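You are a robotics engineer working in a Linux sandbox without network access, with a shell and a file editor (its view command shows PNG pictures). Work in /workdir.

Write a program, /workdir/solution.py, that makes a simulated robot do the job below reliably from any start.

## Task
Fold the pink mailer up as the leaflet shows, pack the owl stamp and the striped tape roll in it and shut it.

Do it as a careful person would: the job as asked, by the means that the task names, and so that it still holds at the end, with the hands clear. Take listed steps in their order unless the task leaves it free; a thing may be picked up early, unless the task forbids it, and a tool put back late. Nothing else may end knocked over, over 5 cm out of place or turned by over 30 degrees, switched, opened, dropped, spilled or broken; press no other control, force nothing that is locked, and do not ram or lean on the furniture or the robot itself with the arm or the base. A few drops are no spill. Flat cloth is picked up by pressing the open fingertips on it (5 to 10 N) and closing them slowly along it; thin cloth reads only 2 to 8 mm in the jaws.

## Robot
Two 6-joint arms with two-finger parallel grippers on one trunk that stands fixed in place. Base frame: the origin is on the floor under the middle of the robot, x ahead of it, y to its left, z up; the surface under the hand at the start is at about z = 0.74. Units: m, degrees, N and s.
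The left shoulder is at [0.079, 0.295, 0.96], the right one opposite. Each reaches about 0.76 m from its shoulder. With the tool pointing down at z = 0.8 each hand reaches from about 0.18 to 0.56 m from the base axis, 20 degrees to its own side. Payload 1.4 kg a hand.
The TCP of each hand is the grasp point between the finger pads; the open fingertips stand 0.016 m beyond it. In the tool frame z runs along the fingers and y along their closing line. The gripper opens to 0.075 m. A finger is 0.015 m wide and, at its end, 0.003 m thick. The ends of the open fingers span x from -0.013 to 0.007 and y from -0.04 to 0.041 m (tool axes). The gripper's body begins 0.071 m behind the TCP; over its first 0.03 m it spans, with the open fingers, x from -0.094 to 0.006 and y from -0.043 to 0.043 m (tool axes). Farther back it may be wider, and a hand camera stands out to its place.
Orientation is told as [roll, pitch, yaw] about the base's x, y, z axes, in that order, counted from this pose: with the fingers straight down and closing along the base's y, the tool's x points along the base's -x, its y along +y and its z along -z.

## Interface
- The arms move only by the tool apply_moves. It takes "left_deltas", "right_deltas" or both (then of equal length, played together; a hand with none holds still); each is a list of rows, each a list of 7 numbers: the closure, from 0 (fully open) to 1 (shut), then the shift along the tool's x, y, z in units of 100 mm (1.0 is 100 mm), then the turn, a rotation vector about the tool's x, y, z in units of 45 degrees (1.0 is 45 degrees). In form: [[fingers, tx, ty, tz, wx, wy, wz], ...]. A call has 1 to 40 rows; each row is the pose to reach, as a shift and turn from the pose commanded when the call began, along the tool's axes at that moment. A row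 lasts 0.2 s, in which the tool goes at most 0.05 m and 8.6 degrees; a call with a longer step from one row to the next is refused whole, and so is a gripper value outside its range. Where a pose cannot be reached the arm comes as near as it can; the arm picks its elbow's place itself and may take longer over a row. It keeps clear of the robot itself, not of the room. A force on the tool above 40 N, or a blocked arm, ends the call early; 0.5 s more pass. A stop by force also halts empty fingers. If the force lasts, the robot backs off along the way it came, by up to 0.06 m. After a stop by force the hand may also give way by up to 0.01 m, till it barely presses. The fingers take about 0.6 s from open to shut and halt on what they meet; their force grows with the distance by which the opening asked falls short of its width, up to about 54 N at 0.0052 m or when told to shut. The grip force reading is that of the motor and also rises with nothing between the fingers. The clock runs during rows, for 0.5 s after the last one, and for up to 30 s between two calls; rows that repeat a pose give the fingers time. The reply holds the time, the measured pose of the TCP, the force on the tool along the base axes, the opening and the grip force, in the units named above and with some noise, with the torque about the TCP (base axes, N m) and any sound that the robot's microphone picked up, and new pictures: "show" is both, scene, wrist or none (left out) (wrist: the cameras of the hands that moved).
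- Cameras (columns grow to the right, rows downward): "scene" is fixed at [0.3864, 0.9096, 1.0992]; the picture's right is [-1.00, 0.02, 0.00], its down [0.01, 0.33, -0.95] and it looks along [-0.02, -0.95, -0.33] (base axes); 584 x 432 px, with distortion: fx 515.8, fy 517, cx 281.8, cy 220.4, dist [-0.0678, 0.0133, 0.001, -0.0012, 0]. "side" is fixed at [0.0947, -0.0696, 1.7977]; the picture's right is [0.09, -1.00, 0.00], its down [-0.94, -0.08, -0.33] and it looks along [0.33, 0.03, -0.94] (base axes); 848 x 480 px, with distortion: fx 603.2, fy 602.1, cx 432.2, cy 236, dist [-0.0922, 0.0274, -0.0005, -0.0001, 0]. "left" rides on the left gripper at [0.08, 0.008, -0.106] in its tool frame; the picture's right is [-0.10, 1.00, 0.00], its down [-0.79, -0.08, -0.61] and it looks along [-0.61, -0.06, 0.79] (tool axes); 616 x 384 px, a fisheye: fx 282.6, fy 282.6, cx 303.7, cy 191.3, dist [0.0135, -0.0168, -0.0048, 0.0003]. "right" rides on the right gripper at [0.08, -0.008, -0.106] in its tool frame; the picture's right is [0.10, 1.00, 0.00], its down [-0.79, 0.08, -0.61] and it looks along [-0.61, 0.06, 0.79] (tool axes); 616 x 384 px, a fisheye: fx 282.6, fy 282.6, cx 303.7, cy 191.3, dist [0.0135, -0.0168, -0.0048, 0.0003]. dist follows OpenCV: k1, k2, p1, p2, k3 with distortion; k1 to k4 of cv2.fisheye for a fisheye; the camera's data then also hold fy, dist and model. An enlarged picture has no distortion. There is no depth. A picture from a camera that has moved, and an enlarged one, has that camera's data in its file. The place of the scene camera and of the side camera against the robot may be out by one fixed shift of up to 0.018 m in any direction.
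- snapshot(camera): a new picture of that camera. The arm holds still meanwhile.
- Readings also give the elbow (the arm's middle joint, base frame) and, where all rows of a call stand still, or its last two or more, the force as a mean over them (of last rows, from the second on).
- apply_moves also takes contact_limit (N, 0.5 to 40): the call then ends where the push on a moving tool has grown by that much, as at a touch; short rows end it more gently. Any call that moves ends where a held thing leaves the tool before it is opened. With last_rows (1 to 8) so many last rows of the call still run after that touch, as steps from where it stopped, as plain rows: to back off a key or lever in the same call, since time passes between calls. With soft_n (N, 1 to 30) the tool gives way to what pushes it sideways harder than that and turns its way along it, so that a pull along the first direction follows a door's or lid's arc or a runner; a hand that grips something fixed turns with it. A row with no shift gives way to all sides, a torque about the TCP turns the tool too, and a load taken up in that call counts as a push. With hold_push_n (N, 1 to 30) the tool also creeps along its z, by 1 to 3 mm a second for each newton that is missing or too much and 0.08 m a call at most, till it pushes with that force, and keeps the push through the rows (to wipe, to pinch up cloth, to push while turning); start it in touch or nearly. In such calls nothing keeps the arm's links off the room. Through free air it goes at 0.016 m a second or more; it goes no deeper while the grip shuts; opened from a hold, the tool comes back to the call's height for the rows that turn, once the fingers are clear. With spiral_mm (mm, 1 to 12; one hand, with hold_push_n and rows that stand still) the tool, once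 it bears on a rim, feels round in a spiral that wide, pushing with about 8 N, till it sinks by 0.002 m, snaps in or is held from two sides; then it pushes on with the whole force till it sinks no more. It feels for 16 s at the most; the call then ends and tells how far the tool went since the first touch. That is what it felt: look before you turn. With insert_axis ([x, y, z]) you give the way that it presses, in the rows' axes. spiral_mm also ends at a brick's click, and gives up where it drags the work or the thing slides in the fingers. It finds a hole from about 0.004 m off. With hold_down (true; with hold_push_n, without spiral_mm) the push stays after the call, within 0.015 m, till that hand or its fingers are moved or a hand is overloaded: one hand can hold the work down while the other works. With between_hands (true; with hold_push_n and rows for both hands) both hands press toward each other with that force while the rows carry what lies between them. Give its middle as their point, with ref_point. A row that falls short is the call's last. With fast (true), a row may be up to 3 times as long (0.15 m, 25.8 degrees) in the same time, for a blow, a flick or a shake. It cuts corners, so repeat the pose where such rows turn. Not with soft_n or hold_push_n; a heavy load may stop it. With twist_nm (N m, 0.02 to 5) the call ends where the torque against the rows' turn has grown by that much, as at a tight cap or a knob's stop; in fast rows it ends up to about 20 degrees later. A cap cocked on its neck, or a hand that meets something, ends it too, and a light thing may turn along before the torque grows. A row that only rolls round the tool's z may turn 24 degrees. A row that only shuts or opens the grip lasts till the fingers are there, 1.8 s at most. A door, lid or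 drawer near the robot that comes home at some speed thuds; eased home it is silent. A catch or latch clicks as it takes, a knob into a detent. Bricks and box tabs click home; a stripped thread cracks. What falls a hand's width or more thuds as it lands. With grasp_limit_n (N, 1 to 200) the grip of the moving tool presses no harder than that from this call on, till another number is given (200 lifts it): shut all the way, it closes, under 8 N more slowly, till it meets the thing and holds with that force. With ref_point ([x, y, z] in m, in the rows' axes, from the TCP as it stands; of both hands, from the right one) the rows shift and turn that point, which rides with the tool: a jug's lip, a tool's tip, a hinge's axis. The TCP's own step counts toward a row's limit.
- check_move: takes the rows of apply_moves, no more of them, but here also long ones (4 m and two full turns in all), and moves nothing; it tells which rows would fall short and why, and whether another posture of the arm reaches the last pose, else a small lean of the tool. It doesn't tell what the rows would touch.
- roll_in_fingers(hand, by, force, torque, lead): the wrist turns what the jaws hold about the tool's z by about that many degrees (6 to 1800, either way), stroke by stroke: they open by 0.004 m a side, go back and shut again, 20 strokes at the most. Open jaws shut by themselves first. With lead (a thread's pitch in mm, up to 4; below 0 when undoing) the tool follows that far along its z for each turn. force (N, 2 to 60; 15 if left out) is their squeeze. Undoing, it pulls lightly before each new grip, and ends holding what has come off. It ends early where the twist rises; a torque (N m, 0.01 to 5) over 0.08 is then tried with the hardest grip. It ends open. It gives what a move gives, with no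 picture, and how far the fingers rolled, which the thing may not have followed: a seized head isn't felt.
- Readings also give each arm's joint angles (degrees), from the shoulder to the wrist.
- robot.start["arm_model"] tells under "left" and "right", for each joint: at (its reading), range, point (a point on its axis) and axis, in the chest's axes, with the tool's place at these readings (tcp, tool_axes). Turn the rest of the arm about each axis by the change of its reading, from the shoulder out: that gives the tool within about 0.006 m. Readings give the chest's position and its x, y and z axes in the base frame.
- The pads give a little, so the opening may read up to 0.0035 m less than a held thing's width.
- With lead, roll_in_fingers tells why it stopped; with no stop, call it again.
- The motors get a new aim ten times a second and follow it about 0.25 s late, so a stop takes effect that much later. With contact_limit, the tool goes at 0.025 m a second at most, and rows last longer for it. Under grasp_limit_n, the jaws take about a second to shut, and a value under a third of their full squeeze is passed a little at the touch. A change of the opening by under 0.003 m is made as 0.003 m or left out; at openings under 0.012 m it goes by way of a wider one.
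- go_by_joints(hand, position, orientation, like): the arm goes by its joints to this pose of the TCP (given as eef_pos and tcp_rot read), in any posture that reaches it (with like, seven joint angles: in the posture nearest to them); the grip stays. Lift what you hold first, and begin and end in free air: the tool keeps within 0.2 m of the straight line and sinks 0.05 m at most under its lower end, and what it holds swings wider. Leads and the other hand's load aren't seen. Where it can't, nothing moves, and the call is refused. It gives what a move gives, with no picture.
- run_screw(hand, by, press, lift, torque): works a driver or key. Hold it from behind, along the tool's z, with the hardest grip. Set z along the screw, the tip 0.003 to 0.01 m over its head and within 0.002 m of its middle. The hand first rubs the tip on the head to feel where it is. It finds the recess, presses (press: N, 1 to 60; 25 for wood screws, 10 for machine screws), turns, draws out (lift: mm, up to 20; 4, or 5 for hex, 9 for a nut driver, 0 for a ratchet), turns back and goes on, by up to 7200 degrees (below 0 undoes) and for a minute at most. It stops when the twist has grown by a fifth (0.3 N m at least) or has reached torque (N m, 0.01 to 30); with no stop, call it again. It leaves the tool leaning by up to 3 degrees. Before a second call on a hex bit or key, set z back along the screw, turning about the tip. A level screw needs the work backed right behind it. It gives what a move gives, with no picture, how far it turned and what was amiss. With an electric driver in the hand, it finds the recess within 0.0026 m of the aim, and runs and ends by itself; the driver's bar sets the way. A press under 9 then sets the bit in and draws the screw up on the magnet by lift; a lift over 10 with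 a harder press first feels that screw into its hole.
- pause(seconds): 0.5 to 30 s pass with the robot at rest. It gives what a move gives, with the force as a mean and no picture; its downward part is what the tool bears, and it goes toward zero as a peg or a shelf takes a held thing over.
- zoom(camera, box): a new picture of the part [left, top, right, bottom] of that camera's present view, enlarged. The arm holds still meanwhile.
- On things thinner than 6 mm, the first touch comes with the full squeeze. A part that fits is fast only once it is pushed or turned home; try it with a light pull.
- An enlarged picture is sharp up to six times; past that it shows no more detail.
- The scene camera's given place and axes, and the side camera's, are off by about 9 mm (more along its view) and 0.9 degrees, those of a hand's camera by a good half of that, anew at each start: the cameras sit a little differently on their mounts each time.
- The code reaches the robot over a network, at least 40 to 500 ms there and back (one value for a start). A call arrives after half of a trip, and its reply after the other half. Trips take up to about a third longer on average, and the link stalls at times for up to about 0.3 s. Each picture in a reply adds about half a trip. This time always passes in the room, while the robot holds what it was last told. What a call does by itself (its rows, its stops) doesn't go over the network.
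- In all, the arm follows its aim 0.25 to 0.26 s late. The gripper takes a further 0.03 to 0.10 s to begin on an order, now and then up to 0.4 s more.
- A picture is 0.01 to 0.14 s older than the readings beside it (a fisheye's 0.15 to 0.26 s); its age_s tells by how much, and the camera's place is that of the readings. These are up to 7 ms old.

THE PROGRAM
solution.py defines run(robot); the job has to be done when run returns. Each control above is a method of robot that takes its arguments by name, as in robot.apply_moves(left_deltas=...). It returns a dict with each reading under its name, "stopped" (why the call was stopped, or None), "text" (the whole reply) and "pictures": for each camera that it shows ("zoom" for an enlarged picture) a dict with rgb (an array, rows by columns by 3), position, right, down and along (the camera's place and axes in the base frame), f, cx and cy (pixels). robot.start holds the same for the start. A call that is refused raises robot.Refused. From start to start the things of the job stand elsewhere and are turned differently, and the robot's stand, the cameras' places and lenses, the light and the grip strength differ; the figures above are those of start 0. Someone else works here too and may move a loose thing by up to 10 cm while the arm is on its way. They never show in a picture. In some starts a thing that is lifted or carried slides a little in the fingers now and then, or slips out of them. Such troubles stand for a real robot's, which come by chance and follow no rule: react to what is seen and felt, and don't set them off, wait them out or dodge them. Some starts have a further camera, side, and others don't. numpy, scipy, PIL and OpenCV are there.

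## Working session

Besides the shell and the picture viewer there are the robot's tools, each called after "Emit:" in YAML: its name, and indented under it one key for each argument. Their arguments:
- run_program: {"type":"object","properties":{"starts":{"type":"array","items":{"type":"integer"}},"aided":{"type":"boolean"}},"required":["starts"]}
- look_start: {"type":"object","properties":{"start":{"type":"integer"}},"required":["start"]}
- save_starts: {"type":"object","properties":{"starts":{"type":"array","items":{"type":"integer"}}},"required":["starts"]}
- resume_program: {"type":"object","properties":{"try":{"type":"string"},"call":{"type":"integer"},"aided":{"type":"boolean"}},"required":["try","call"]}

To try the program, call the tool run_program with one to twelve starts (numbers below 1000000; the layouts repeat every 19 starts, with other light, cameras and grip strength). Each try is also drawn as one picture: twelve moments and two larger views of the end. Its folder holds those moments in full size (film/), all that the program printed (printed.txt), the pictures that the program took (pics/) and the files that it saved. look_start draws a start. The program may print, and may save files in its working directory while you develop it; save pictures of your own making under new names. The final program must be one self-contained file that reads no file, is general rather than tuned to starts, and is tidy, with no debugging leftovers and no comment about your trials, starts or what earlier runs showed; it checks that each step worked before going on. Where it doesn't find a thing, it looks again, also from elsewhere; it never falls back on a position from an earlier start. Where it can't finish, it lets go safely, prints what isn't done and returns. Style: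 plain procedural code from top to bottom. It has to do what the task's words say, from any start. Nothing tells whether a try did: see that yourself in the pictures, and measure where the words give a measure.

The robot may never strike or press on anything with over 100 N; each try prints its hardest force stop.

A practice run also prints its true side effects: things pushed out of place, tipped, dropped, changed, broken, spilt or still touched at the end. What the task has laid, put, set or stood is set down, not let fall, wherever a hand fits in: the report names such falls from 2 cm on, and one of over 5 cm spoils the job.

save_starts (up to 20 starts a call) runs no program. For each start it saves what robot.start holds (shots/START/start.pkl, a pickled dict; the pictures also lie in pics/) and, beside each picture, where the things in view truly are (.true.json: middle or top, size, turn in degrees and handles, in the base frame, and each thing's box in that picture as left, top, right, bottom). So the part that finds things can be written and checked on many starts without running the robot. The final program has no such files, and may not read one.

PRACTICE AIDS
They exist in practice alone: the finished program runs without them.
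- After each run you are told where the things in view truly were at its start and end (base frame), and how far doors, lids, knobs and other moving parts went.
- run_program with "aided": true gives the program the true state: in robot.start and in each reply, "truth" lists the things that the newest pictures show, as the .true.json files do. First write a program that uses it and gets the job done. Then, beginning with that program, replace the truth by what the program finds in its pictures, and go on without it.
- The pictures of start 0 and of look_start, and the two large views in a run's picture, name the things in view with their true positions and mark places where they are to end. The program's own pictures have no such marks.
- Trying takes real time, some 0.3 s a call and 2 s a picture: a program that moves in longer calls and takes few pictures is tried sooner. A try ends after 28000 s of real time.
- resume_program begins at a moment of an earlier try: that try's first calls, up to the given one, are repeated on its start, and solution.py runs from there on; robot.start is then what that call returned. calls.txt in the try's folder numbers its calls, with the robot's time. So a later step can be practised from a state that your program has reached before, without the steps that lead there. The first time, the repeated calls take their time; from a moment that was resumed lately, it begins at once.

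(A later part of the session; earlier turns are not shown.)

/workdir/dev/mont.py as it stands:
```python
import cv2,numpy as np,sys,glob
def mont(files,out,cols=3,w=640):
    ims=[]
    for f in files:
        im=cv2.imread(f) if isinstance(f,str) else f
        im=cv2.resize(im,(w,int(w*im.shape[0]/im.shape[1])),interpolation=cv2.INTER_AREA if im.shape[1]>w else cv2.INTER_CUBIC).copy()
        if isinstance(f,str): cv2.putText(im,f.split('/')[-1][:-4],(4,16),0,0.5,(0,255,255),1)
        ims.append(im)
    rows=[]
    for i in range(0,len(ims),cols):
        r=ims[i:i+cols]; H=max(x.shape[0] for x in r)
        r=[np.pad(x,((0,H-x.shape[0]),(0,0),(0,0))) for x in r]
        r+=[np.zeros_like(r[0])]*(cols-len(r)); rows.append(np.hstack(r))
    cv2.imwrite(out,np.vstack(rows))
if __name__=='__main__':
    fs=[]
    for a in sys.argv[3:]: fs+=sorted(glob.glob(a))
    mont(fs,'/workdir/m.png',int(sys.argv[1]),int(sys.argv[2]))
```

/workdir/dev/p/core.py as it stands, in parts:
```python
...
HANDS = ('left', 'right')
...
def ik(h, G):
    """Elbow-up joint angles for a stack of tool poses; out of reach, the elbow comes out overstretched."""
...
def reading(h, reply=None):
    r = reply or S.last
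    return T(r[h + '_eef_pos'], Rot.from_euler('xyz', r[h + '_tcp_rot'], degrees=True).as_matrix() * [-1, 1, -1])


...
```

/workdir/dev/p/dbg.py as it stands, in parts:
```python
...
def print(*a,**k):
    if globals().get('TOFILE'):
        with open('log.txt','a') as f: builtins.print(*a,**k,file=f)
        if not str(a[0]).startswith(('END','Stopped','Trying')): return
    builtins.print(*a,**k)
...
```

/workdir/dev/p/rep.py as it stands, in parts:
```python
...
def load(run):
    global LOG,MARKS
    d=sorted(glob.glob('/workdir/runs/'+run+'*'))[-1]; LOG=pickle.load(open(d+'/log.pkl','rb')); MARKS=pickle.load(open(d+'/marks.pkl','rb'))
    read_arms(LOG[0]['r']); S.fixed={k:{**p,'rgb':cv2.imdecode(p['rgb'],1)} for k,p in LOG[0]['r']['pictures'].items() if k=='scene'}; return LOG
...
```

View /workdir/runs/056_start6/film.png

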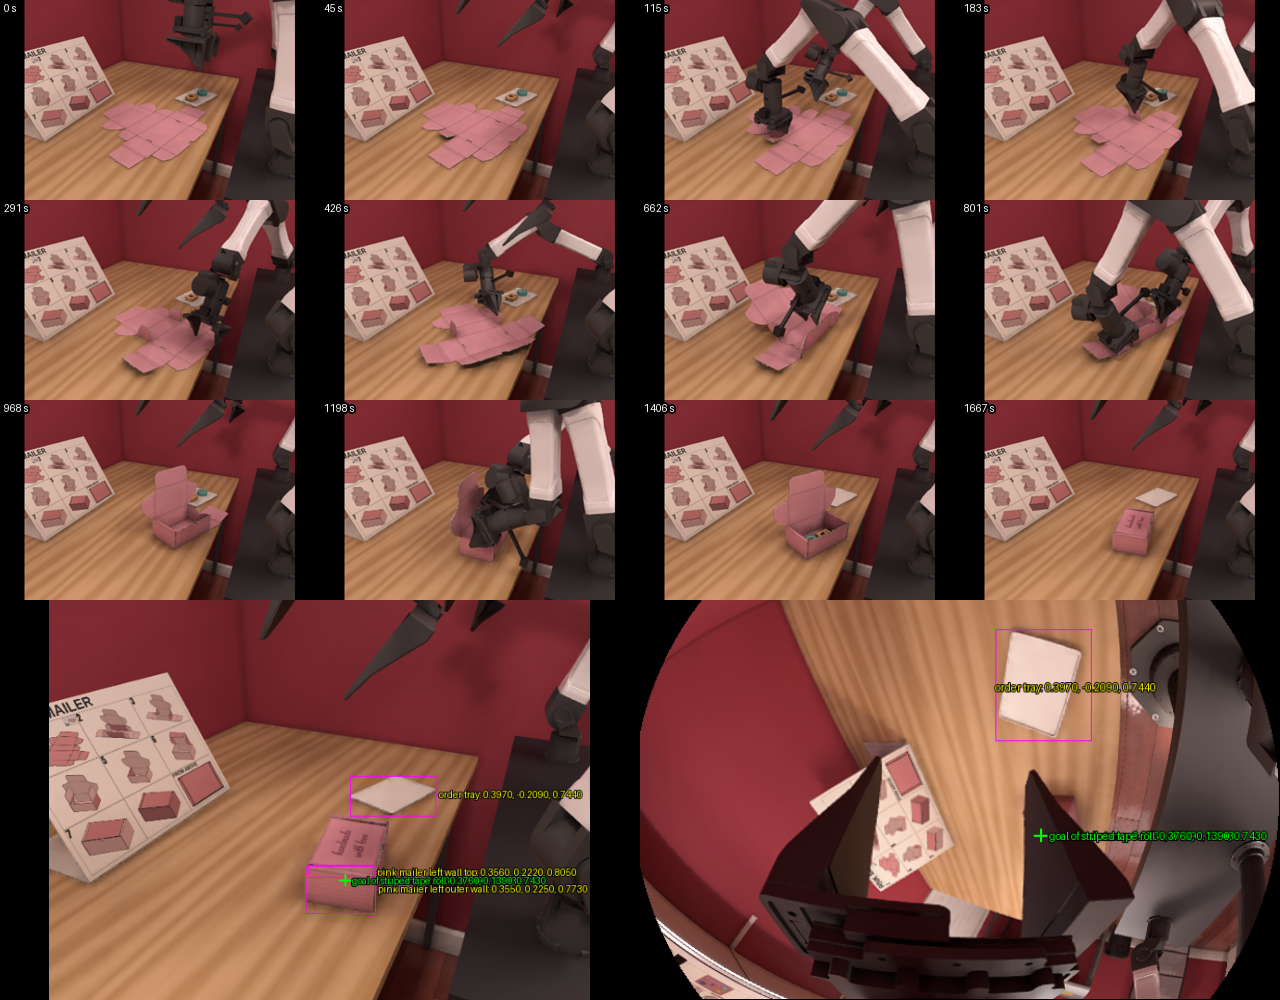

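```bash
cd /workdir; cat > dev/lg.sh <<'E'
#!/bin/bash
# lg.sh RUN from to [t]  : log lines between calls; t = keep track lines
awk -v a=$2 -v b=$3 -v t=$4 '{ if ($1 ~ /^[0-9]+$/) c=$1; if (c>=a && c<=b && $1!="item" && $1!="places" && (t!="" || $2!="t")) print }' /workdir/runs/$1/log.txt | grep -v "MSG.*left the tool" | sed -E 's/ +/ /g; s/ t[0-9]+ / /' | cut -c1-${W:-170}
E
chmod +x dev/lg.sh; dev/lg.sh 056_start6 489 496 t; echo ...;  dev/lg.sh 056_start6 512 630 t
```

```text
489 see l?0.41/0.06 sc?0.28/0.48 r0.66/0.66 e[12 -2 2] bw:83/87.1 box 392,153,-88,0
 go right room 29/28 cost 4 [24 35 128 -23 76 33] side_ways right 0 1 30 30
491 see r0.64/0.53 e[13 -4 2] bw:83/87.1 box 391,153,-88,0
496 t [216 0 18] r[233.2 15.1 15.5] F[1.8 -7.4 9.5] o0.0 g39 box 391,153,-88,0
Trying again to lock the sides: the right hand is held up
496 TROUBLE box 391,153,-88,0
 MSG 498 ['stopped in row 8 (right hand): the force on the tool passed its limit at 40 N (the readings are from after the']
a move was cut short: stopped in row 8 (right hand): the force on the tool passed its limit at 40 N (the readings are from after the stop); the commanded pose is now the 
...
512 see r0.60/0.60 e[13 -4 -1] riw:80/18 box 389,170,-87,0 rwt=0.9 riw=18
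517 t [166 0 50] r[167.1 -0 53.5] F[3.7 -3.4 4.4] o0.0 g40 box 390,170,-87,0
518 t [179 0 46] r[174 2.8 53] F[4.4 -3.9 5.4] o0.0 g39 box 390,170,-87,0
519 t [200 0 48] r[196.2 2.1 54.6] F[3.8 -3.7 5.1] o0.0 g39 box 390,170,-87,0
520 t [191 0 66] r[191.3 -2.8 63] F[4 -3.6 5.4] o0.0 g39 box 390,170,-87,0
521 t [179 0 81] r[178.9 -2.1 78] F[4.9 -4.6 6.7] o0.0 g39 box 390,170,-87,0
522 t [162 0 82] r[161.5 -1.1 79.1] F[4.2 -4.5 7.1] o0.0 g40 box 390,170,-87,0
523 t [148 0 93] r[149.2 -1.7 90.8] F[3.1 -3.9 6] o0.0 g40 box 390,170,-87,0
524 t [132 0 101] r[131.3 0.5 105.1] F[1.4 -2.7 3.3] o0.0 g39 box 390,170,-87,0
525 t [120 0 98] r[119.7 0 99.1] F[1.1 -2.5 3.1] o0.0 g40 box 390,170,-87,0
526 t [109 0 94] r[109 0.3 93] F[1 -2.5 3.1] o0.0 g39 box 390,170,-87,0
527 t [98 0 87] r[98.6 0.8 86.7] F[1.1 -2.6 3.1] o0.0 g39 box 390,170,-87,0
528 t [89 0 79] r[90.6 -0.8 77.3] F[0.9 -2.5 3.1] o9.9 g0 box 390,170,-87,0
529 t [84 0 78] r[73.3 -7.1 74] F[1.1 -2.6 3.1] o13.8 g0 box 390,170,-87,0
530 t [79 0 77] r[81.3 -14.4 57.9] F[0.6 -2.2 3] o19.8 g0 box 390,170,-87,0
Trying again to lock the sides: the right hand is held up
530 TROUBLE box 390,170,-87,0
537 see l0.99/0.99 r?0.47/0.56 sc0.90/0.96 e[12 -5 -1] bw:87/87.3 row:-3/0.1 rwt:24/0.9 riw:-2/18 [221 34 21 37] box 389,171,-86,0 low=89.5 lwt=88.1
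 go left room 24/22 cost 7 [13 25 161 -65 103 8] clamp_ways left outer wall 0.02 -1 60 10
539 see l0.85/0.85 e[12 -5 -1] row:-3/0.1 rwt:24/0.9 riw:-2/18 box 389,171,-86,0
541 hold l[-89.5 15.5 39] F[-0.1 2.6 -12.9] o8.7 g51 box 387,175,-86,0 liw=92.5
544 see l0.86/0.84 sc0.95/0.95 r0.74/0.73 e[13 -5 -1] rwt:24/0.9 riw:-2/18 box 387,175,-86,0
 go right room 37/22 cost 6 [30 33 132 -26 81 39] side_ways right -0.014 1 30 30
546 see r0.91/0.91 e[13 -5 -1] rwt:23/0.9 riw:-2/18 box 387,175,-86,0
550 t [215 -14 19] r[216.3 -16.4 19.5] F[2.5 -3.4 4.9] o0.0 g39 box 387,175,-86,0
551 t [210 -14 34] r[212.9 -15.7 29.3] F[2.6 -4.1 8.1] o0.0 g39 box 387,175,-86,0 rwt=2.3 riw=21.9
552 t [200 -14 48] r[199.5 -15.7 47.8] F[1.7 -3.7 7.5] o0.0 g38 box 387,175,-86,0 rwt=8.9 riw=37.4
553 t [191 -14 66] r[187.6 -15.7 66.2] F[3 -4.2 7.8] o0.0 g38 box 387,175,-86,0 rfe=92.1 row=7.5 rwt=11.3 riw=40.7
554 t [179 -14 81] r[178.3 -18.5 79] F[2.6 -3.4 7.4] o0.0 g39 box 387,175,-86,1 low=90.1 row=13.6 rwt=11.9
555 t [162 -14 82] r[162 -12.7 81] F[2.5 -3.8 7.4] o0.0 g38 box 388,175,-86,1 row=22.5
556 t [148 -14 93] r[147 -12.3 93.9] F[2.3 -3.9 6.5] o0.0 g38 box 388,175,-86,1 row=33.8 riw=39.5
557 t [132 -14 101] r[131.1 -12.4 106] F[0.8 -2.9 3.7] o0.0 g38 box 388,175,-86,1 row=46.5 rwt=9.8 riw=36
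558 t [120 -14 98] r[119.3 -11.3 102.7] F[0.1 -2.8 2.6] o0.0 g38 box 388,175,-86,0 low=89.6 row=54.7 rwt=9 riw=35.5
559 t [109 -14 94] r[108.6 -12.5 95.6] F[0 -2.6 2.2] o0.0 g39 box 388,175,-86,0 rbe=86.1 row=63.5 rwt=8 riw=33.8
560 t [98 -14 87] r[97.4 -12.9 88] F[0.2 -2.8 2.3] o0.0 g38 box 388,175,-86,0 rbe=87.6 row=75.1 rwt=6.4 riw=28.8
561 t [89 -14 79] r[86.2 -13 80.2] F[0.5 -2.7 2.3] o9.2 g0 box 388,175,-86,0 rbe=89.2 row=87.4 rwt=4.3 riw=23.8
562 t [84 -14 78] r[80.5 -14.5 78.7] F[-1.8 -2.6 -0.3] o14.0 g0 box 388,175,-86,0 rbe=90.2 row=90.4 rwt=8.7 riw=25.5
563 t [79 -14 77] r[78.2 -15.3 76.5] F[-3 -2.1 -4.6] o19.6 g0 box 388,175,-86,0 rbe=90.7 rwt=16.9 riw=33.8
564 t [76 -14 75] r[75.7 -15 72.8] F[-1.1 -2 -5.5] o22.5 g0 box 388,175,-86,0 rwt=41.1
565 t [73 -14 72] r[77.1 -14.7 70.1] F[0.8 -1.8 -6.5] o26.0 g1 box 388,176,-86,0 rwt=52.5 riw=31.2
566 t [72 -14 68] r[77.5 -13.2 62.2] F[1.9 -2.4 -5.2] o26.0 g1 box 388,176,-86,0 rwt=98.6 riw=30.7
567 t [71 -14 64] r[75.4 -14.4 60.8] F[1.5 -2.4 -4.7] o23.0 g1 box 388,176,-86,0 riw=31.6
568 t [72 -14 60] r[72.4 -14.1 58.5] F[1.4 -2.5 -3.4] o20.2 g1 box 388,176,-86,0 rfe=91.2 rbe=89.6 row=89.8 riw=34.5
569 t [73 -14 56] r[71.9 -12.8 57.6] F[1.1 -2.4 -2.2] o17.5 g1 box 388,175,-86,0 rfe=90.7 riw=35.5
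570 t [70 -14 60] r[70.6 -13 55.3] F[1.8 -3.9 0.3] o21.4 g1 box 388,175,-86,0 rfe=89.7 row=88.6 rwt=98.1 riw=39
571 t [68 -14 67] r[68.9 -15.8 61.5] F[2.1 -4.2 3.6] o30.8 g1 box 388,175,-86,0 rfe=89.1 rbe=89 row=86.1 rwt=88.8 riw=29.6
572 t [51 -14 68] r[60.5 -18.2 64.6] F[0.4 -2.7 2.3] o48.1 g0 box 388,175,-86,0 row=82.3 rwt=82.4 riw=26.5
573 t [35 -14 72] r[35.1 -12.6 75.1] F[0.1 -2.3 2.6] o65.5 g0 box 388,175,-86,0 row=78.3 rwt=74.1 riw=23.9
574 t [33 -14 56] r[32.1 -14.3 56.3] F[0.4 -2.6 2.1] o62.6 g0 box 388,175,-86,0 row=81.9 rwt=84 riw=27.9
575 t [36 -14 40] r[33.8 -13.2 41.2] F[-0.2 -2.1 1] o54.5 g0 box 388,175,-86,0 row=86.9 rwt=89.1 riw=35.1
576 t [42 -14 30] r[38.5 -12.7 32.2] F[-0.1 -2 1.1] o49.2 g0 box 388,175,-86,0 row=88.7 rwt=97.8
577 t [50 -14 21] r[47.1 -12.4 28] F[-0.5 -1.4 -0.3] o39.6 g0 box 388,176,-86,0 rfe=90.2 rbe=90 row=90.4 rwt=99.3 riw=43.6
578 t [59 -14 15] r[58.1 -10.6 22.9] F[-0.9 -1 -1.6] o29.9 g1 box 388,176,-86,0 riw=59
580 scrape [64 -14 14] g2.7 r[60.7 -10.5 21.6] F[-0.3 0.2 -2.3] o26.7 g3 box 387,177,-86,0 rfe=90.8 rbe=90.8 rwt=93.5 riw=67.4
582 scrape [69 -14 13] g1.6 r[63.1 -11.6 22.2] F[0.2 0.4 -2] o21.4 g2 box 387,179,-85,0 rfe=89.4 rbe=89.5 row=89 rwt=83.3 riw=83.6
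583 scrape [75 -14 13] g0.1 r[69.1 -11 21.2] F[0.2 0.1 -1.8] o15.6 g0 box 387,179,-85,0 row=89.5 rwt=71.3 riw=102.9
585 scrape [81 -14 13] g6.3 r[72.7 -9.2 22.4] F[0.3 -0.1 -1.8] o9.4 g6 box 386,180,-85,0 rwt=75.6 riw=104.7
586 slide 9.8 4 g5.4 r[77.6 -10.4 20.5] F[0 0.7 -5.8] o9.4 g5 box 387,180,-85,0 rwt=79.8 riw=100.5
 MSG 587 ['heard: click']
587 slide 9.8 7 g5.5 r[77.1 -11.3 19.9] F[-0.1 1.2 -9] o9.4 g6 box 387,180,-85,0 row=90
588 slide 9.8 10 g6.1 r[77.5 -11.9 17.3] F[0.2 0.7 -11] o9.4 g6 box 387,180,-85,0 rwt=80.6 riw=99.7
589 slide 9.8 13 g6.1 r[78.4 -14 10.8] F[0.7 0.1 -12] o9.4 g6 box 387,180,-85,0 rwt=82.8 riw=97.6
593 see r0.66/0.69 sc0.72/0.66 e[13 -6 -1] box 387,180,-85,0 riw=96.6
 go right room 40/22 cost 2 [52 53 63 51 105 46] press_ways [0.083 -0.025 0.064] [1 0 0] 1.0 1 20 15
595 see r0.84/0.84 e[13 -6 -1] box 387,180,-85,0 bw=89.2
598 hold r[82.7 -27.4 63.6] F[0.7 1.1 -15] o0.0 g36 box 387,180,-85,0 rwt=94.9 riw=84.4
603 see l0.71/0.64 sc0.73/0.74 r0.88/0.88 e[13 -6 -1] rwt:90/94.9 riw:90/84.4 box 386,180,-86,0 lwt=87.2
603 == MARK lock the sides cpu108 box 386,180,-86,0 fw=89 bw=89.3 lfe=89.4 lbe=89.4 low=89.6 lwt=87.2 liw=92.1 rfe=89.4 rbe=89.4 row=89.6 rwt=94.9 riw=84.4
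 move [0.399 0.174 -86.804] -> [0.368 0.155 -120.488] room 23 cost 2/0 n226 from 6 cost 14
 go left room 56/56 cost 0 [28 25 118 37 90 -59] carry_ways front wall -0.02 1 0
613 see l0.61/0.61 e[12 -5 -1] rwt:90/94.9 riw:90/84.4 box 386,180,-86,0
622 carried l[-26.5 -60.6 43.8] F[-1.6 1.4 -5.2] o2.5 g51 box 356,160,-119,0 fw=89.7
626 see l0.95/0.66 sc0.85/0.84 r?0.22/0.33 e[12 -3 -2] rwt:90/94.9 riw:90/84.5 box 356,160,-119,0
 go right room 25/23 cost 2 [17 34 112 25 78 -55] pick_ways owl stamp 0 -15
```

```bash
cd /workdir; dev/lg.sh 056_start6 631 900; grep item runs/056_start6/log.txt | tail -n 16 | cut -c1-150
```

```text
632 down r[265.7 210.3 15.7] F[-1 0.6 -1.9] o62.1 g0 box 356,160,-119,0
633 gripped r[264.7 209.1 14.3] F[-0.5 0.5 -0.8] o41.4 g17 box 356,160,-119,0
 go right room 23/23 cost 2 [56 64 57 45 89 -3] put_ways owl stamp 0.028 -0.003 1 -15 0
636 see r0.89/0.90 e[12 -3 -2] rwt:90/94.9 riw:90/84.5 box 356,160,-119,0
640 above r[27 -2.6 100.7] F[-0.5 0.8 0.6] o41.4 g17 box 356,160,-119,0
643 set r[31.1 -4.3 18.1] F[-1.6 1 -5.8] o41.4 g17 box 356,161,-119,0
644 opened r[32.2 -4.8 13.3] F[-1.3 1 -4.5] o47.4 g0 box 354,161,-121,0
648 see r0.81/0.81 sc0.87/0.87 l0.95/0.94 e[12 -4 -1] lwt:90/87 rwt:90/94.8 riw:90/84.6 box 354,161,-121,0
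651 == MARK pack the stamp and the tape cpu122 box 358,155,-117,0 fw=89.6 bw=89.5 lfe=89.4 lbe=89.4 low=89.6 lwt=87 liw=92.4 rfe=89.4 rbe=89.4 row=89.6 rwt=94.8 riw=84.6
 go right room 20/21 cost 3 [-2 25 131 13 62 -67] pick_ways tape roll 100 -30
660 down r[345.5 232.8 15.2] F[-2 0.7 -3.6] o68.1 g0 box 358,155,-117,0
661 gripped r[344.1 231.3 14.1] F[-1.2 0.6 -2.1] o47.1 g20 box 358,155,-117,0
 go right room 21/21 cost 8 [56 62 63 25 89 -2] put_ways tape roll -0.028 0 1 -30 0
664 see r?0.09/0.27 e[8 2 -5] lwt:90/87 rwt:90/94.8 riw:90/84.6 box 358,155,-117,0
666 see sc?0.97/0.96 l0.81/0.96 e[12 -4 -1] lwt:90/87 rwt:90/94.8 riw:90/84.6 box 358,155,-117,0
669 above r[-27.6 0.1 97.9] F[-0.3 0.9 0.9] o47.1 g20 box 358,155,-117,0
672 set r[-25.3 -1.3 17.6] F[-2.5 1.1 -6.2] o47.1 g20 box 358,155,-117,0
673 opened r[-27.1 -0.8 14.2] F[-1.4 1 -4.6] o53.1 g0 box 357,154,-117,0 fw=88.9 bw=89
677 see r0.71/0.77 sc0.95/0.95 l0.93/0.93 e[12 -3 -1] lwt:90/86.8 rwt:90/94.6 riw:90/84.7 box 357,154,-117,0
680 == MARK pack the stamp and the tape cpu129 box 357,154,-117,0 fw=89.1 bw=89.1 l=-1.4 lfe=89.4 lbe=89.4 low=89.6 lwt=86.8 liw=92.6 rfe=89.4 rbe=89.4 row=89.6 rwt=94.6 
 move [0.369 0.151 -117.699] -> [0.388 0.125 -80.527] room 42 cost 5/0 n43 from None
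 go left room 56/56 cost 0 [26 19 128 33 90 -91] carry_ways front wall -0.04 1 0
686 see l0.75/0.75 e[11 -3 -1] lwt:90/86.8 rwt:90/94.6 riw:90/84.7 box 357,154,-117,0
695 carried l[12.6 -36.6 44.3] F[-1.1 1.3 -7.1] o2.5 g51 box 377,131,-80,0
699 see l0.80/0.79 sc0.88/0.88 r0.65/0.63 e[9 -5 -1] lwt:90/86.7 liw:90/92.7 rwt:90/94.5 riw:90/84.8 box 377,131,-80,0
 go left room 42/42 cost 5 [10 22 90 53 47 -64] clamp_ways tuck flap 0 -1 45 2 180
701 see l0.80/0.78 e[9 -5 -1] lwt:90/86.7 liw:90/92.7 rwt:90/94.5 riw:90/84.8 box 377,131,-80,0
705 hold l[-0.4 61.9 199.3] F[-1 0.9 -0.2] o2.1 g51 box 376,131,-79,1
708 see l0.95/0.93 sc0.89/0.90 r?0.35/0.59 e[11 -4 -2] lwt:90/86.7 liw:90/92.7 rwt:90/94.5 riw:90/84.8 box 376,130,-79,1
 go right room 45/42 cost 0 [23 56 57 47 32 -64] curl_ways right lid wing 0.174 0.038 1 60
710 see r0.77/0.77 e[11 -6 -2] lwt:90/86.7 liw:90/92.7 rwt:90/94.5 riw:90/84.8 box 376,131,-79,1
728 pinched r[43.4 54.7 124.9] F[-1.4 2.3 -2.2] o6.2 g51 l[-1.1 60.3 199.8] F[-0.9 1 -0.4] o2.1 g51 box 376,131,-80,1 rlw=172
733 see r?0.00/0.45 sc0.71/0.73 l1.00/0.91 e[9 -5 -2] lwt:90/86.6 liw:90/92.7 rwt:90/94.4 riw:90/84.9 rlw:94/93.2 [43] box 377,131,-79,0 rlw=93.2
733 == MARK fold the lid wings cpu138 box 377,131,-79,0 fw=89.5 bw=89.7 l=-1.4 lfe=89.4 lbe=89.4 low=89.6 lwt=86.6 liw=92.7 rfe=89.4 rbe=89.4 row=89.6 rwt=94.4 riw=84.9 r
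 go right room 57/34 cost 7 [34 46 62 37 38 -46] clamp_ways tuck flap 0.02 1 -60 2 180
736 see r?0.00/0.00 e[9 -5 -2] lwt:90/86.6 liw:90/92.7 rwt:90/94.4 riw:90/84.9 box 377,131,-79,0
738 see sc0.78/0.78 l0.98/0.98 e[8 -5 -2] lwt:90/86.6 liw:90/92.7 rwt:90/94.4 riw:90/84.9 box 377,131,-79,0
742 hold r[20.4 59.4 198.5] F[-0.4 0.8 -1.8] o2.1 g51 box 377,131,-80,0
745 see r?0.00/0.57 sc0.79/0.74 l0.97/0.97 e[8 -5 -1] lwt:90/86.6 liw:90/92.7 rwt:90/94.4 riw:90/84.9 box 377,131,-80,0
 go left room 34/34 cost 0 [-12 37 90 58 60 86] curl_ways left lid wing 0.174 0.038 -1 30
747 see l0.80/0.82 e[8 -5 -1] lwt:90/86.6 liw:90/92.8 rwt:90/94.4 riw:90/84.9 box 377,131,-80,0
765 pinched l[-41.7 52.8 123.9] F[-0.8 2.5 0.3] o6.7 g51 r[20.4 58.7 198.6] F[-0.6 1 -1.9] o2.1 g51 box 375,130,-80,1 tf=0 llw=172
770 see l0.90/0.83 sc0.85/0.86 r?0.03/0.70 e[9 -4 -3] tf:3/-0.3 lwt:90/86.5 liw:90/92.8 llw:92/93.5 rwt:90/94.4 riw:90/84.9 [35] box 376,131,-80,0 llw=93.5
770 == MARK fold the lid wings cpu140 box 376,131,-80,0 fw=89.6 bw=90 l=-1.4 lfe=89.4 lbe=89.4 low=89.6 lwt=86.5 liw=92.8 llw=93.5 rfe=89.4 rbe=89.5 row=89.6 rwt=94.4 riw
 go right room 28/28 cost 7 [37 43 67 29 41 -41] bend_ways 0 1 -60 75
774 see r?0.17/0.17 e[9 -4 -3] tf:3/-0.3 lwt:90/86.5 liw:90/92.8 rwt:90/94.4 riw:90/85 box 376,131,-80,0
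776 see sc0.84/0.84 l0.99/0.99 e[9 -4 -3] lwt:90/86.5 liw:90/92.8 rwt:90/94.4 riw:90/85 box 376,131,-80,0
781 turned r[2.2 46.2 160.5] F[-1.4 3.7 -4.4] o2.1 g51 box 378,131,-80,0 l=6.1 tf=64.2
789 waited r[-2.8 10.4 140.9] F[-3.6 3.4 -6.1] o40.0 g3 box 382,138,-80,0 tf=110.8
793 see r?0.10/0.27 sc0.79/0.87 l1.00/0.96 e[11 -5 -1] bw:87/91.2 l:8/1.6 tf:64/66.1 lwt:90/86.3 liw:90/92.8 rwt:90/94.3 riw:90/85.1 [242 161] box 382,138,-80,0 l=1.6 tf=
793 == MARK fold the tuck flap cpu142 box 382,138,-80,0 fw=89.6 bw=91.2 l=1.6 tf=66.1 lfe=89.4 lbe=89.4 low=89.6 lwt=86.3 liw=92.8 llw=93.4 rfe=89.4 rbe=89.5 row=89.6 rwt
 go left room 16/16 cost 3 [2 32 87 68 58 103] close_ways -0.015 1 -30 0.045
796 see l0.95/0.95 e[12 -5 -1] bw:87/91.2 l:8/1.6 lwt:90/86.3 liw:90/93 rwt:90/94.3 riw:90/85.1 box 382,138,-80,0
817 pressed l[-17 -4.5 62] F[0.3 -0.7 -9.7] o56.8 g0 box 372,139,-79,0 bw=91.2
821 see l0.95/0.93 sc0.61/0.75 r?0.12/0.26 e[12 -4 -1] bw:87/91.2 l:93/91.5 lwt:90/86.2 liw:90/93.1 rwt:90/94.1 riw:90/85.1 [118] box 372,138,-79,0
821 == MARK shut the lid cpu146 box 372,138,-79,0 fw=89.2 bw=91.2 l=91.5 tf=88.1 lfe=89.5 lbe=89.5 low=89.6 lwt=86.2 liw=93.1 llw=93.3 rfe=89.4 rbe=89.5 row=89.6 rwt=94.1
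END cpu146 ['shut the lid'] troubles 2
822 MARK end box 372,138,-79,0 fw=89.2 bw=91.2 l=91.5 tf=88.1 lfe=89.5 lbe=89.5 low=89.6 lwt=86.2 liw=93.1 llw=93.3 rfe=89.4 rbe=89.5 row=89.6 rwt=94.1 riw=85.1 rlw=93
   item owl  s[417 -172 -197]0.65 l[441 -249 13]0.18 r[415 -190 -195]0.71 T[410 -171 753] 165 0
   item tape s[388 -248 91]0.54 l[441 -175 32]0.20 r[386 -265 -4]0.98 T[383 -249 753] -20 0
   item owl  s[417 -172 -193]0.62 l[447 -304 -184]0.18 r[416 -188 -197]0.71 T[410 -171 753] 165 0
   item tape s[388 -247 93]0.54 l[440 -165 138]0.21 r[386 -264 -62]0.98 T[383 -249 753] -20 0
   item owl  s[417 -172 164]0.63 l[459 -99 -127]0.21 r[420 -181 -196]0.73 T[410 -171 753] 165 0
   item tape s[388 -248 -196]0.54 l[434 -150 -26]0.21 r[392 -258 -3]0.98 T[383 -249 753] -20 0
   item owl  s[316 -98 -16]0.26 l[509 -271 -130]0.23 r[419 -191 -193]0.72 T[410 -171 753] 165 0
   item tape s[388 -248 49]0.54 l[437 -151 126]0.20 r[391 -267 -12]0.99 T[383 -249 753] -20 0
   item owl  s[416 -172 164]0.65 l[515 -60 -162]0.25 r[411 -185 164]0.72 T[410 -171 753] 165 0
   item owl  s[416 -172 163]0.65 l[515 -60 -162]0.25 r[412 -185 -196]0.72 T[410 -171 753] 165 0
   item tape s[388 -248 19]0.55 l[427 -167 168]0.20 r[383 -261 50]0.98 T[383 -249 753] -20 0
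   item owl  r[414 -178 -196]0.79 T[410 -171 753] 165 0
   item owl  l[353 123 152]0.72 T[340 131 752] 153 0
   item tape s[388 -247 105]0.54 l[428 -185 -163]0.20 r[380 -264 57]0.97 T[383 -249 753] -20 0
   item tape r[382 -259 75]1.00 T[383 -249 753] -20 0
   item tape l[381 171 -158]1.00 T[368 181 752] -25 0
```

```bash
cd /workdir; cat dev/p/rep.py; sed -n '1,148p' dev/p/vis.py; grep -n -E "^(46[0-3]|49[2-9]) " runs/056_start6/calls.txt | cut -c1-260
```

```text
# offline replay of logged pictures: from rep import *; load('052'); v=at(call)
import pickle,glob,sys,os
exec(''.join(open('/workdir/dev/p/%s.py'%k).read() for k in 'core model vis world find see place ops pack main dbg'.split()))
D.pics=False
def load(run):
    global LOG,MARKS
    d=sorted(glob.glob('/workdir/runs/'+run+'*'))[-1]; LOG=pickle.load(open(d+'/log.pkl','rb')); MARKS=pickle.load(open(d+'/marks.pkl','rb'))
    read_arms(LOG[0]['r']); S.fixed={k:{**p,'rgb':cv2.imdecode(p['rgb'],1)} for k,p in LOG[0]['r']['pictures'].items() if k=='scene'}; return LOG
def restore(c):
    vars(S).update(pickle.loads(LOG[c]['state'])); D.truth=LOG[c]['truth']; furnish(); S.last=last(c)
def raw(c,k=None):
    r=LOG[c]['r']; k=k or list(r['pictures'])[0]; p=r['pictures'][k]
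    return ('scene' if k=='zoom' else k),{**p,'rgb':cv2.imdecode(p['rgb'],1)},last(c)
def at(c,k=None): return view_of(*raw(c,k))
def sheet(views,path='/workdir/m.png',w=800):
    ims=[cv2.resize(draw(v),(w,int(w*.62))) for v in views]
    while len(ims)%2: ims.append(ims[0]*0)
    cv2.imwrite(path,np.vstack([np.hstack(ims[i:i+2]) for i in range(0,len(ims),2)]))
def last(c): return LOG[c].get('last') or (LOG[0]['r'] if c==0 else MARKS[min(k for k in MARKS if k>=c)][3])


# ---------------------------------------------------------------- pictures

def given_pose(pic):
    return T(pic['position'], Rot.from_matrix(np.c_[pic['right'], pic['down'], pic['along']]).as_matrix())


def project(pic, camera, points):
    X = (np.atleast_2d(points) - camera[:3, 3]) @ camera[:3, :3]
    if pic.get('model') == 'fisheye':
        r = np.hypot(X[:, 0], X[:, 1])
        angle = np.arctan2(r, X[:, 2])
        x, y = X[:, :2].T * angle * np.polyval([*pic['dist'][::-1], 1], angle ** 2) / np.maximum(r, 1e-9)
    else:
        x, y = X[:, :2].T / np.maximum(X[:, 2], 1e-3)
        if 'dist' in pic:
            (k1, k2, p1, p2, k3), (x, y) = pic['dist'], np.clip([x, y], -1.5, 1.5)
            r2 = x * x + y * y
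            s = np.polyval([k3, k2, k1, 1], r2)
            x, y = x * s + 2 * p1 * x * y + p2 * (r2 + 2 * x * x), y * s + p1 * (r2 + 2 * y * y) + 2 * p2 * x * y
    return np.c_[pic['cx'] + pic['f'] * x, pic['cy'] + pic.get('fy', pic['f']) * y]


def edge_normals(pic, camera, points, along):
    """Pixels of edge points, the edges' normals there, and how the pixels move with the points."""
    at = project(pic, camera, points)
    slopes = np.stack([(project(pic, camera, points + 1e-5 * e) - at) / 1e-5 for e in np.eye(3)], 2)
    t = np.einsum('nij,nj->ni', slopes, along)
    return at, np.c_[t[:, 1], -t[:, 0]] / (np.linalg.norm(t, axis=1)[:, None] + 1e-9), slopes


def sample(image, xy, how=cv2.INTER_LINEAR):
    xy = xy.astype(np.float32)
    return cv2.remap(image, xy[..., 0], xy[..., 1], how, borderMode=cv2.BORDER_REPLICATE)


def covered(frames, eye, points, own, reach=0.995, grow=0.002):
    """Which sight lines from the eye pass through a panel other than their own."""
    hit = np.zeros(len(points), bool)
    for i, (name, p) in enumerate(PANELS.items()):
        M = frames[name]
        e, X = (eye - M[:3, 3]) @ M[:3, :3], (points - M[:3, 3]) @ M[:3, :3]
        t = (HALF - e[2]) / (X[:, 2] - e[2] + 1e-12)
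        Q = e[:2] + t[:, None] * (X[:, :2] - e[:2])
        hit |= ((Q @ p.normals.T - p.limits).max(1) < grow) & (t > 0) & (t < reach) & (own != i)
    return hit


def behind_arms(view, points):
    """Which points the arms hide from a camera."""
    eye = view.camera[:3, 3]
    sight = points - eye
    far = np.linalg.norm(sight, axis=1)[:, None]
    B, r = view.arms - eye, np.tile(BALL_RADII, 2)
    ahead = sight / far @ B.T
    return ((np.sum(B * B, 1) - ahead ** 2 < r * r) & (ahead > r + 0.06) & (ahead < far)).any(1)


def visible_edges(view, box, angles, panels=None):
    frames, eye = panel_frames(box, angles), view.camera[:3, 3]
    M = np.array(list(frames.values()))[EDGE_PANEL]
    P, along, normal = np.einsum('nij,nj->ni', M[:, :3, :3], EDGE_POINTS) + M[:, :3, 3], np.einsum('nij,nj->ni', M[:, :3, :3], EDGE_ALONG), M[:, :3, 2]
    sight = (eye - P) / np.linalg.norm(eye - P, axis=1)[:, None]
    facing = np.sum(sight * normal, 1)
    P += normal * np.sign(facing)[:, None] * HALF
    fold = np.array([0, *[angles[k] for k in HINGES]])[EDGE_CREASE]
    at = project(view.pic, view.camera, P)
    keep = (np.abs(facing) > 0.12) & ((EDGE_CREASE == 0) | (fold > 50) & (facing < 0)) & (sight @ view.camera[:3, 2] < -0.3)
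    keep &= ((at > 3) & (at < np.array(view.pic['rgb'].shape[1::-1]) - 4)).all(1)
    i = np.flatnonzero(keep if panels is None else keep & panels[EDGE_PANEL])
    i = i[~covered(frames, eye, P[i], EDGE_PANEL[i]) & ~behind_arms(view, P[i])]
    P, out = P[i], np.cross(along[i], normal[i])
    at, n, slopes = edge_normals(view.pic, view.camera, P, along[i])
    n *= np.sign(np.einsum('ni,nij,nj->n', n, slopes, out))[:, None]
    return SimpleNamespace(points=P, at=at, normal=n, slopes=slopes, panel=EDGE_PANEL[i], crease=EDGE_CREASE[i] > 0, frames=frames,
                           free=~covered(frames, eye, P + out * 0.006, EDGE_PANEL[i], 10, 0.001))


def features(pic):
    """Brightness, blueness, how pink a pixel is, and whether it shows the robot."""
    plain = 'dist' in pic
    im = cv2.GaussianBlur(pic['rgb'].astype(np.float32), (0, 0), 0.7 if plain else 1.2)
    logs = np.log(im + 6)
    red, blue = logs[..., 0] - logs[..., 1], logs[..., 2] - logs[..., 1]
    pink = ramp(blue, -0.2, -0.08) * np.maximum(ramp(red, 0.1, 0.16), ramp(im[..., 0], 235, 247)) * ramp(red, 0.85, 0.7) * ramp(im[..., 0], 60, 85)
    dark = ((im[..., 0] < 110) & (red < 0.24) & (blue > -0.17)).astype(np.uint8)
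    dark = cv2.dilate(cv2.morphologyEx(dark, cv2.MORPH_OPEN, np.ones((5, 5) if plain else (9, 9), np.uint8)), np.ones((7, 7), np.uint8))
    return np.dstack([logs.mean(2), blue, pink, dark]).astype(np.float32)


def ramp(x, low, high):
    return np.clip((x - low) / (high - low), 0, 1)


def match_edges(view, e, reach, outline_only=False):
    """Offset along each edge's normal to the likeliest border of a pink face, and its weight."""
    s, along = np.arange(-reach - 4, reach + 4.01, 0.5), np.c_[-e.normal[:, 1], e.normal[:, 0]]
    strips = sum(sample(view.features, (e.at + k * along)[:, None] + s[:, None] * e.normal[:, None]) for k in (-1.2, 0, 1.2)) / 3

    def at(k):
        return strips[:, 8 + k:strips.shape[1] - 8 + k]

    change, s = at(2) - at(-2), s[8:-8]
    step = np.hypot(change[..., 0], 1.5 * change[..., 1])
    peak = np.pad((step[:, 1:-1] >= step[:, :-2]) & (step[:, 1:-1] > step[:, 2:]), ((0, 0), (1, 1)))
    score = peak * ramp(step, 0.04, 0.16) * np.minimum(at(-4), at(-7))[..., 2] * (np.maximum(at(0), at(4))[..., 3] < 0.3)
    score = score * np.where(e.free[:, None], 1 - 0.8 * np.maximum(at(5), at(8))[..., 2], 0. if outline_only else 1.)
    score *= np.exp(-0.5 * (s / (0.7 * reach)) ** 2)
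    k, row = np.clip(score.argmax(1), 1, len(s) - 2), np.arange(len(score))
    a, b, c = step[row, k - 1], step[row, k], step[row, k + 1]
    return s[k] + 0.5 * np.clip(0.5 * (a - c) / np.minimum(a - 2 * b + c, -1e-6), -1, 1), score[row, k] * (score[row, k] > 0.12)


FINGER_OUTLINE = np.array([(6.5, 19.57, -40), (6.5, 13.33, -25), (6.5, 7.83, -12), (6.5, 6.34, -5), (6.5, 5.53, 0), (6.5, 4.06, 8), (6.5, 3.01, 14),
                           (6.5, 2.55, 16), (6.5, 0, 16), (-4.56, 0, 16), (-11.84, 0, 8), (-18.36, 0, 0), (-24.85, 0, -10), (-31.31, 0, -20)]) / 1000


def find_mount(h, reply):
    """Where a hand's camera sits on its tool, from the outline of the open fingers, and how much of it fits."""
    pic = reply['pictures'][h]
    given = np.linalg.inv(reading(h, reply)) @ given_pose(pic)
    P, along = [], []
    for s in (-1, 1):
        outline = (FINGER_OUTLINE + HALF_OPEN * V) * [1, s, 1]
        for a, b, n in zip(outline, outline[1:], [5, 5, 4, 3, 4, 4, 1, 2, 3, 3, 3, 3, 3]):
            P += [a + (b - a) * t for t in (np.arange(n) + 0.5) / n]
            along += [(a - b) * s] * n
    P, red = np.array(P), cv2.GaussianBlur(pic['rgb'][..., 0].astype(np.float32), (0, 0), 0.7)
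    prior, x, mount = np.diag(np.repeat([0.004, 0.006], 3) ** -2), np.zeros(6), given
    for reach in (20, 14, 10, 6, 4, 3, 3):
        at, normal, slopes = edge_normals(pic, mount, P, np.array(along))
        s = np.arange(-reach - 1, reach + 1.01, 0.25)
        strips = sample(red, at[:, None] + s[:, None] * normal[:, None], cv2.INTER_CUBIC)
        step = (strips[:, 8:] - strips[:, :-8]) * (strips[:, :-8] < 140)
        offset, found = s[4:-4][step.argmax(1)], step.max(1) > 25
        g = np.einsum('ni,nij->nj', normal, slopes)
        J, dx = -np.c_[g, np.cross(P - mount[:3, 3], g)], np.zeros(6)
        for i in range(6):
            w = found / (1 + ((offset - J @ dx) / max(0.6, reach / 4 * (3 - i))) ** 2)
            dx = np.linalg.solve(J.T @ (J * w[:, None]) + prior, J.T @ (w * offset) - prior @ x)
        x += dx
        mount = nudged(given, x)
    return mount, np.mean(found & (np.abs(offset - J @ dx) < 0.7))


def nudged(M, x):
    return T(M[:3, 3] + x[:3], rotv(x[3:6]) @ M[:3, :3])
460:460 950.3 s apply_moves
461:461 953.1 s apply_moves
462:462 955.6 s apply_moves
463:463 955.9 s snapshot
492:492 1033.7 s apply_moves
493:493 1034.8 s apply_moves
494:494 1036.0 s apply_moves
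495:495 1037.2 s apply_moves
496:496 1039.0 s apply_moves
497:497 1043.7 s apply_moves
498:498 1046.0 s apply_moves
499:499 1049.9 s apply_moves
```

```bash
cd /workdir; cat > /tmp/c.py <<'E'
exec(open('/workdir/dev/p/rep.py').read())
import pickle
load('056_start6')
L=pickle.load(open('/workdir/runs/056_start6/log.pkl','rb'))
for c in sorted(L):
    if c in (5,83,233,301,389,454,465,472,481,489,491,503,510,512,537,546,603,626,733,821):
        st=pickle.loads(L[c]['state']); r=L[c]['last']; s='%d'%c
        for h in HANDS:
            M=reading(h,r); C=st['command'][h]
            s+=' | %s dq %s dp %s'%(h[0],np.round(ik(h,C)[0]-ik(h,M)[0],1),np.round((C-M)[:3,3]*1000))
        print(s)
E
OMP_NUM_THREADS=1 python3 /tmp/c.py
```

```text
5 | l dq [-0.6 -0.1 0.1 -0 -0.8 -0.6] dp [-0 0 0] | r dq [0.1 -0 -0.5 0.3 -0 0.1] dp [-0 0 3]
83 | l dq [0 -0.6 -0.2 0.5 0.1 0.1] dp [1 -0 5] | r dq [-0.1 -0.6 -0.2 0.4 -0.3 -0.5] dp [1 -0 5]
233 | l dq [-0.3 3.5 -2.6 1.8 -0.2 0.3] dp [6 4 -4] | r dq [0.1 -0.5 -0.6 0.5 0.2 0.2] dp [1 2 6]
301 | l dq [-0.9 3.4 -2.7 2.1 -0.3 -0.1] dp [4 5 -4] | r dq [0.1 -0.2 -1.3 0.9 -0.2 0.1] dp [1 3 7]
389 | l dq [-0.4 1.1 -0.7 1.7 -1 -0] dp [-3 -1 0] | r dq [-0 -0.4 -0.5 0.4 -0.5 0.1] dp [0 3 5]
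454 | l dq [0.1 -0.5 -0.2 -0.5 -0.1 -0.1] dp [4 -2 4] | r dq [0.3 2.8 1.3 4.4 -3.8 -0] dp [-26 -22 -32]
465 | l dq [-0.1 -0.8 0 -0.3 -0.3 0] dp [2 -1 4] | r dq [2.4 -4.3 -0.6 6.9 2.2 4] dp [-13 2 28]
472 | l dq [0 -0.2 0.6 -1.4 0.3 -0.2] dp [2 -1 -2] | r dq [1.5 -3.7 -4.5 6.4 1 1.8] dp [-28 2 29]
481 | l dq [-0.2 -0.8 -0 -0.6 -0.2 0.2] dp [4 -2 3] | r dq [1.5 -3.7 -4.5 6.5 0.9 1.8] dp [-28 2 29]
489 | l dq [-0.1 3.5 0.9 9 -1.4 0.1] dp [-48 10 -45] | r dq [1.5 -3.7 -4.4 6.4 1 1.8] dp [-28 2 29]
491 | l dq [-0.1 3.5 0.9 9 -1.4 0.1] dp [-48 10 -45] | r dq [1.5 -7.6 4.7 1.1 1.9 1.9] dp [-15 1 28]
503 | l dq [-0.6 -0.1 -0.4 0.5 -0.4 -0.5] dp [-2 1 2] | r dq [-5.6 3.1 -3.3 1.6 -4 -4.5] dp [9 -12 2]
510 | l dq [-0.1 2.6 1.2 10.5 -0.9 0.2] dp [-53 10 -44] | r dq [-5.6 3.1 -3.2 1.6 -4.1 -4.5] dp [9 -12 2]
512 | l dq [-0.1 2.6 1.3 10.5 -1.1 0.2] dp [-53 10 -44] | r dq [-0.8 -0.4 0.2 1 -2.5 0.8] dp [-5 -2 2]
537 | l dq [0.1 -0.4 -0.1 0.2 0 0] dp [-2 -1 2] | r dq [-5.4 2.6 -2.6 1.5 -4.6 -4.3] dp [7 -10 -0]
546 | l dq [0 2.5 1.1 11 -1.1 0.3] dp [-53 8 -43] | r dq [-0.7 -0.2 -0.1 1.1 -2.6 0.7] dp [-4 1 1]
603 | l dq [0.3 -0.6 -0 -1.8 1 -0.3] dp [7 0 9] | r dq [0.1 -1.1 0.5 -0.7 0.9 0.1] dp [3 1 8]
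626 | l dq [0.4 -1.5 0.2 -1.1 1 0.5] dp [6 -2 6] | r dq [-0 -2 2.1 -1.1 -0 0.1] dp [-5 -0 -2]
733 | l dq [0.6 -2.4 1.7 -2.1 1.4 0.8] dp [-1 -1 7] | r dq [-0.1 -1.3 0.5 -0.7 -0.1 0] dp [2 -0 9]
821 | l dq [0.3 -2.1 0.6 -1.6 0.9 0.6] dp [5 -0 7] | r dq [0 -2 2.1 -1.2 -0.3 0.5] dp [-5 1 -2]
```

```bash
cd /workdir/runs/056_start6; python3 ../../dev/mont.py 3 640 v0481_* v0489_* v0613_* v0626_right* v0664_*
```

```text
(no output)
```

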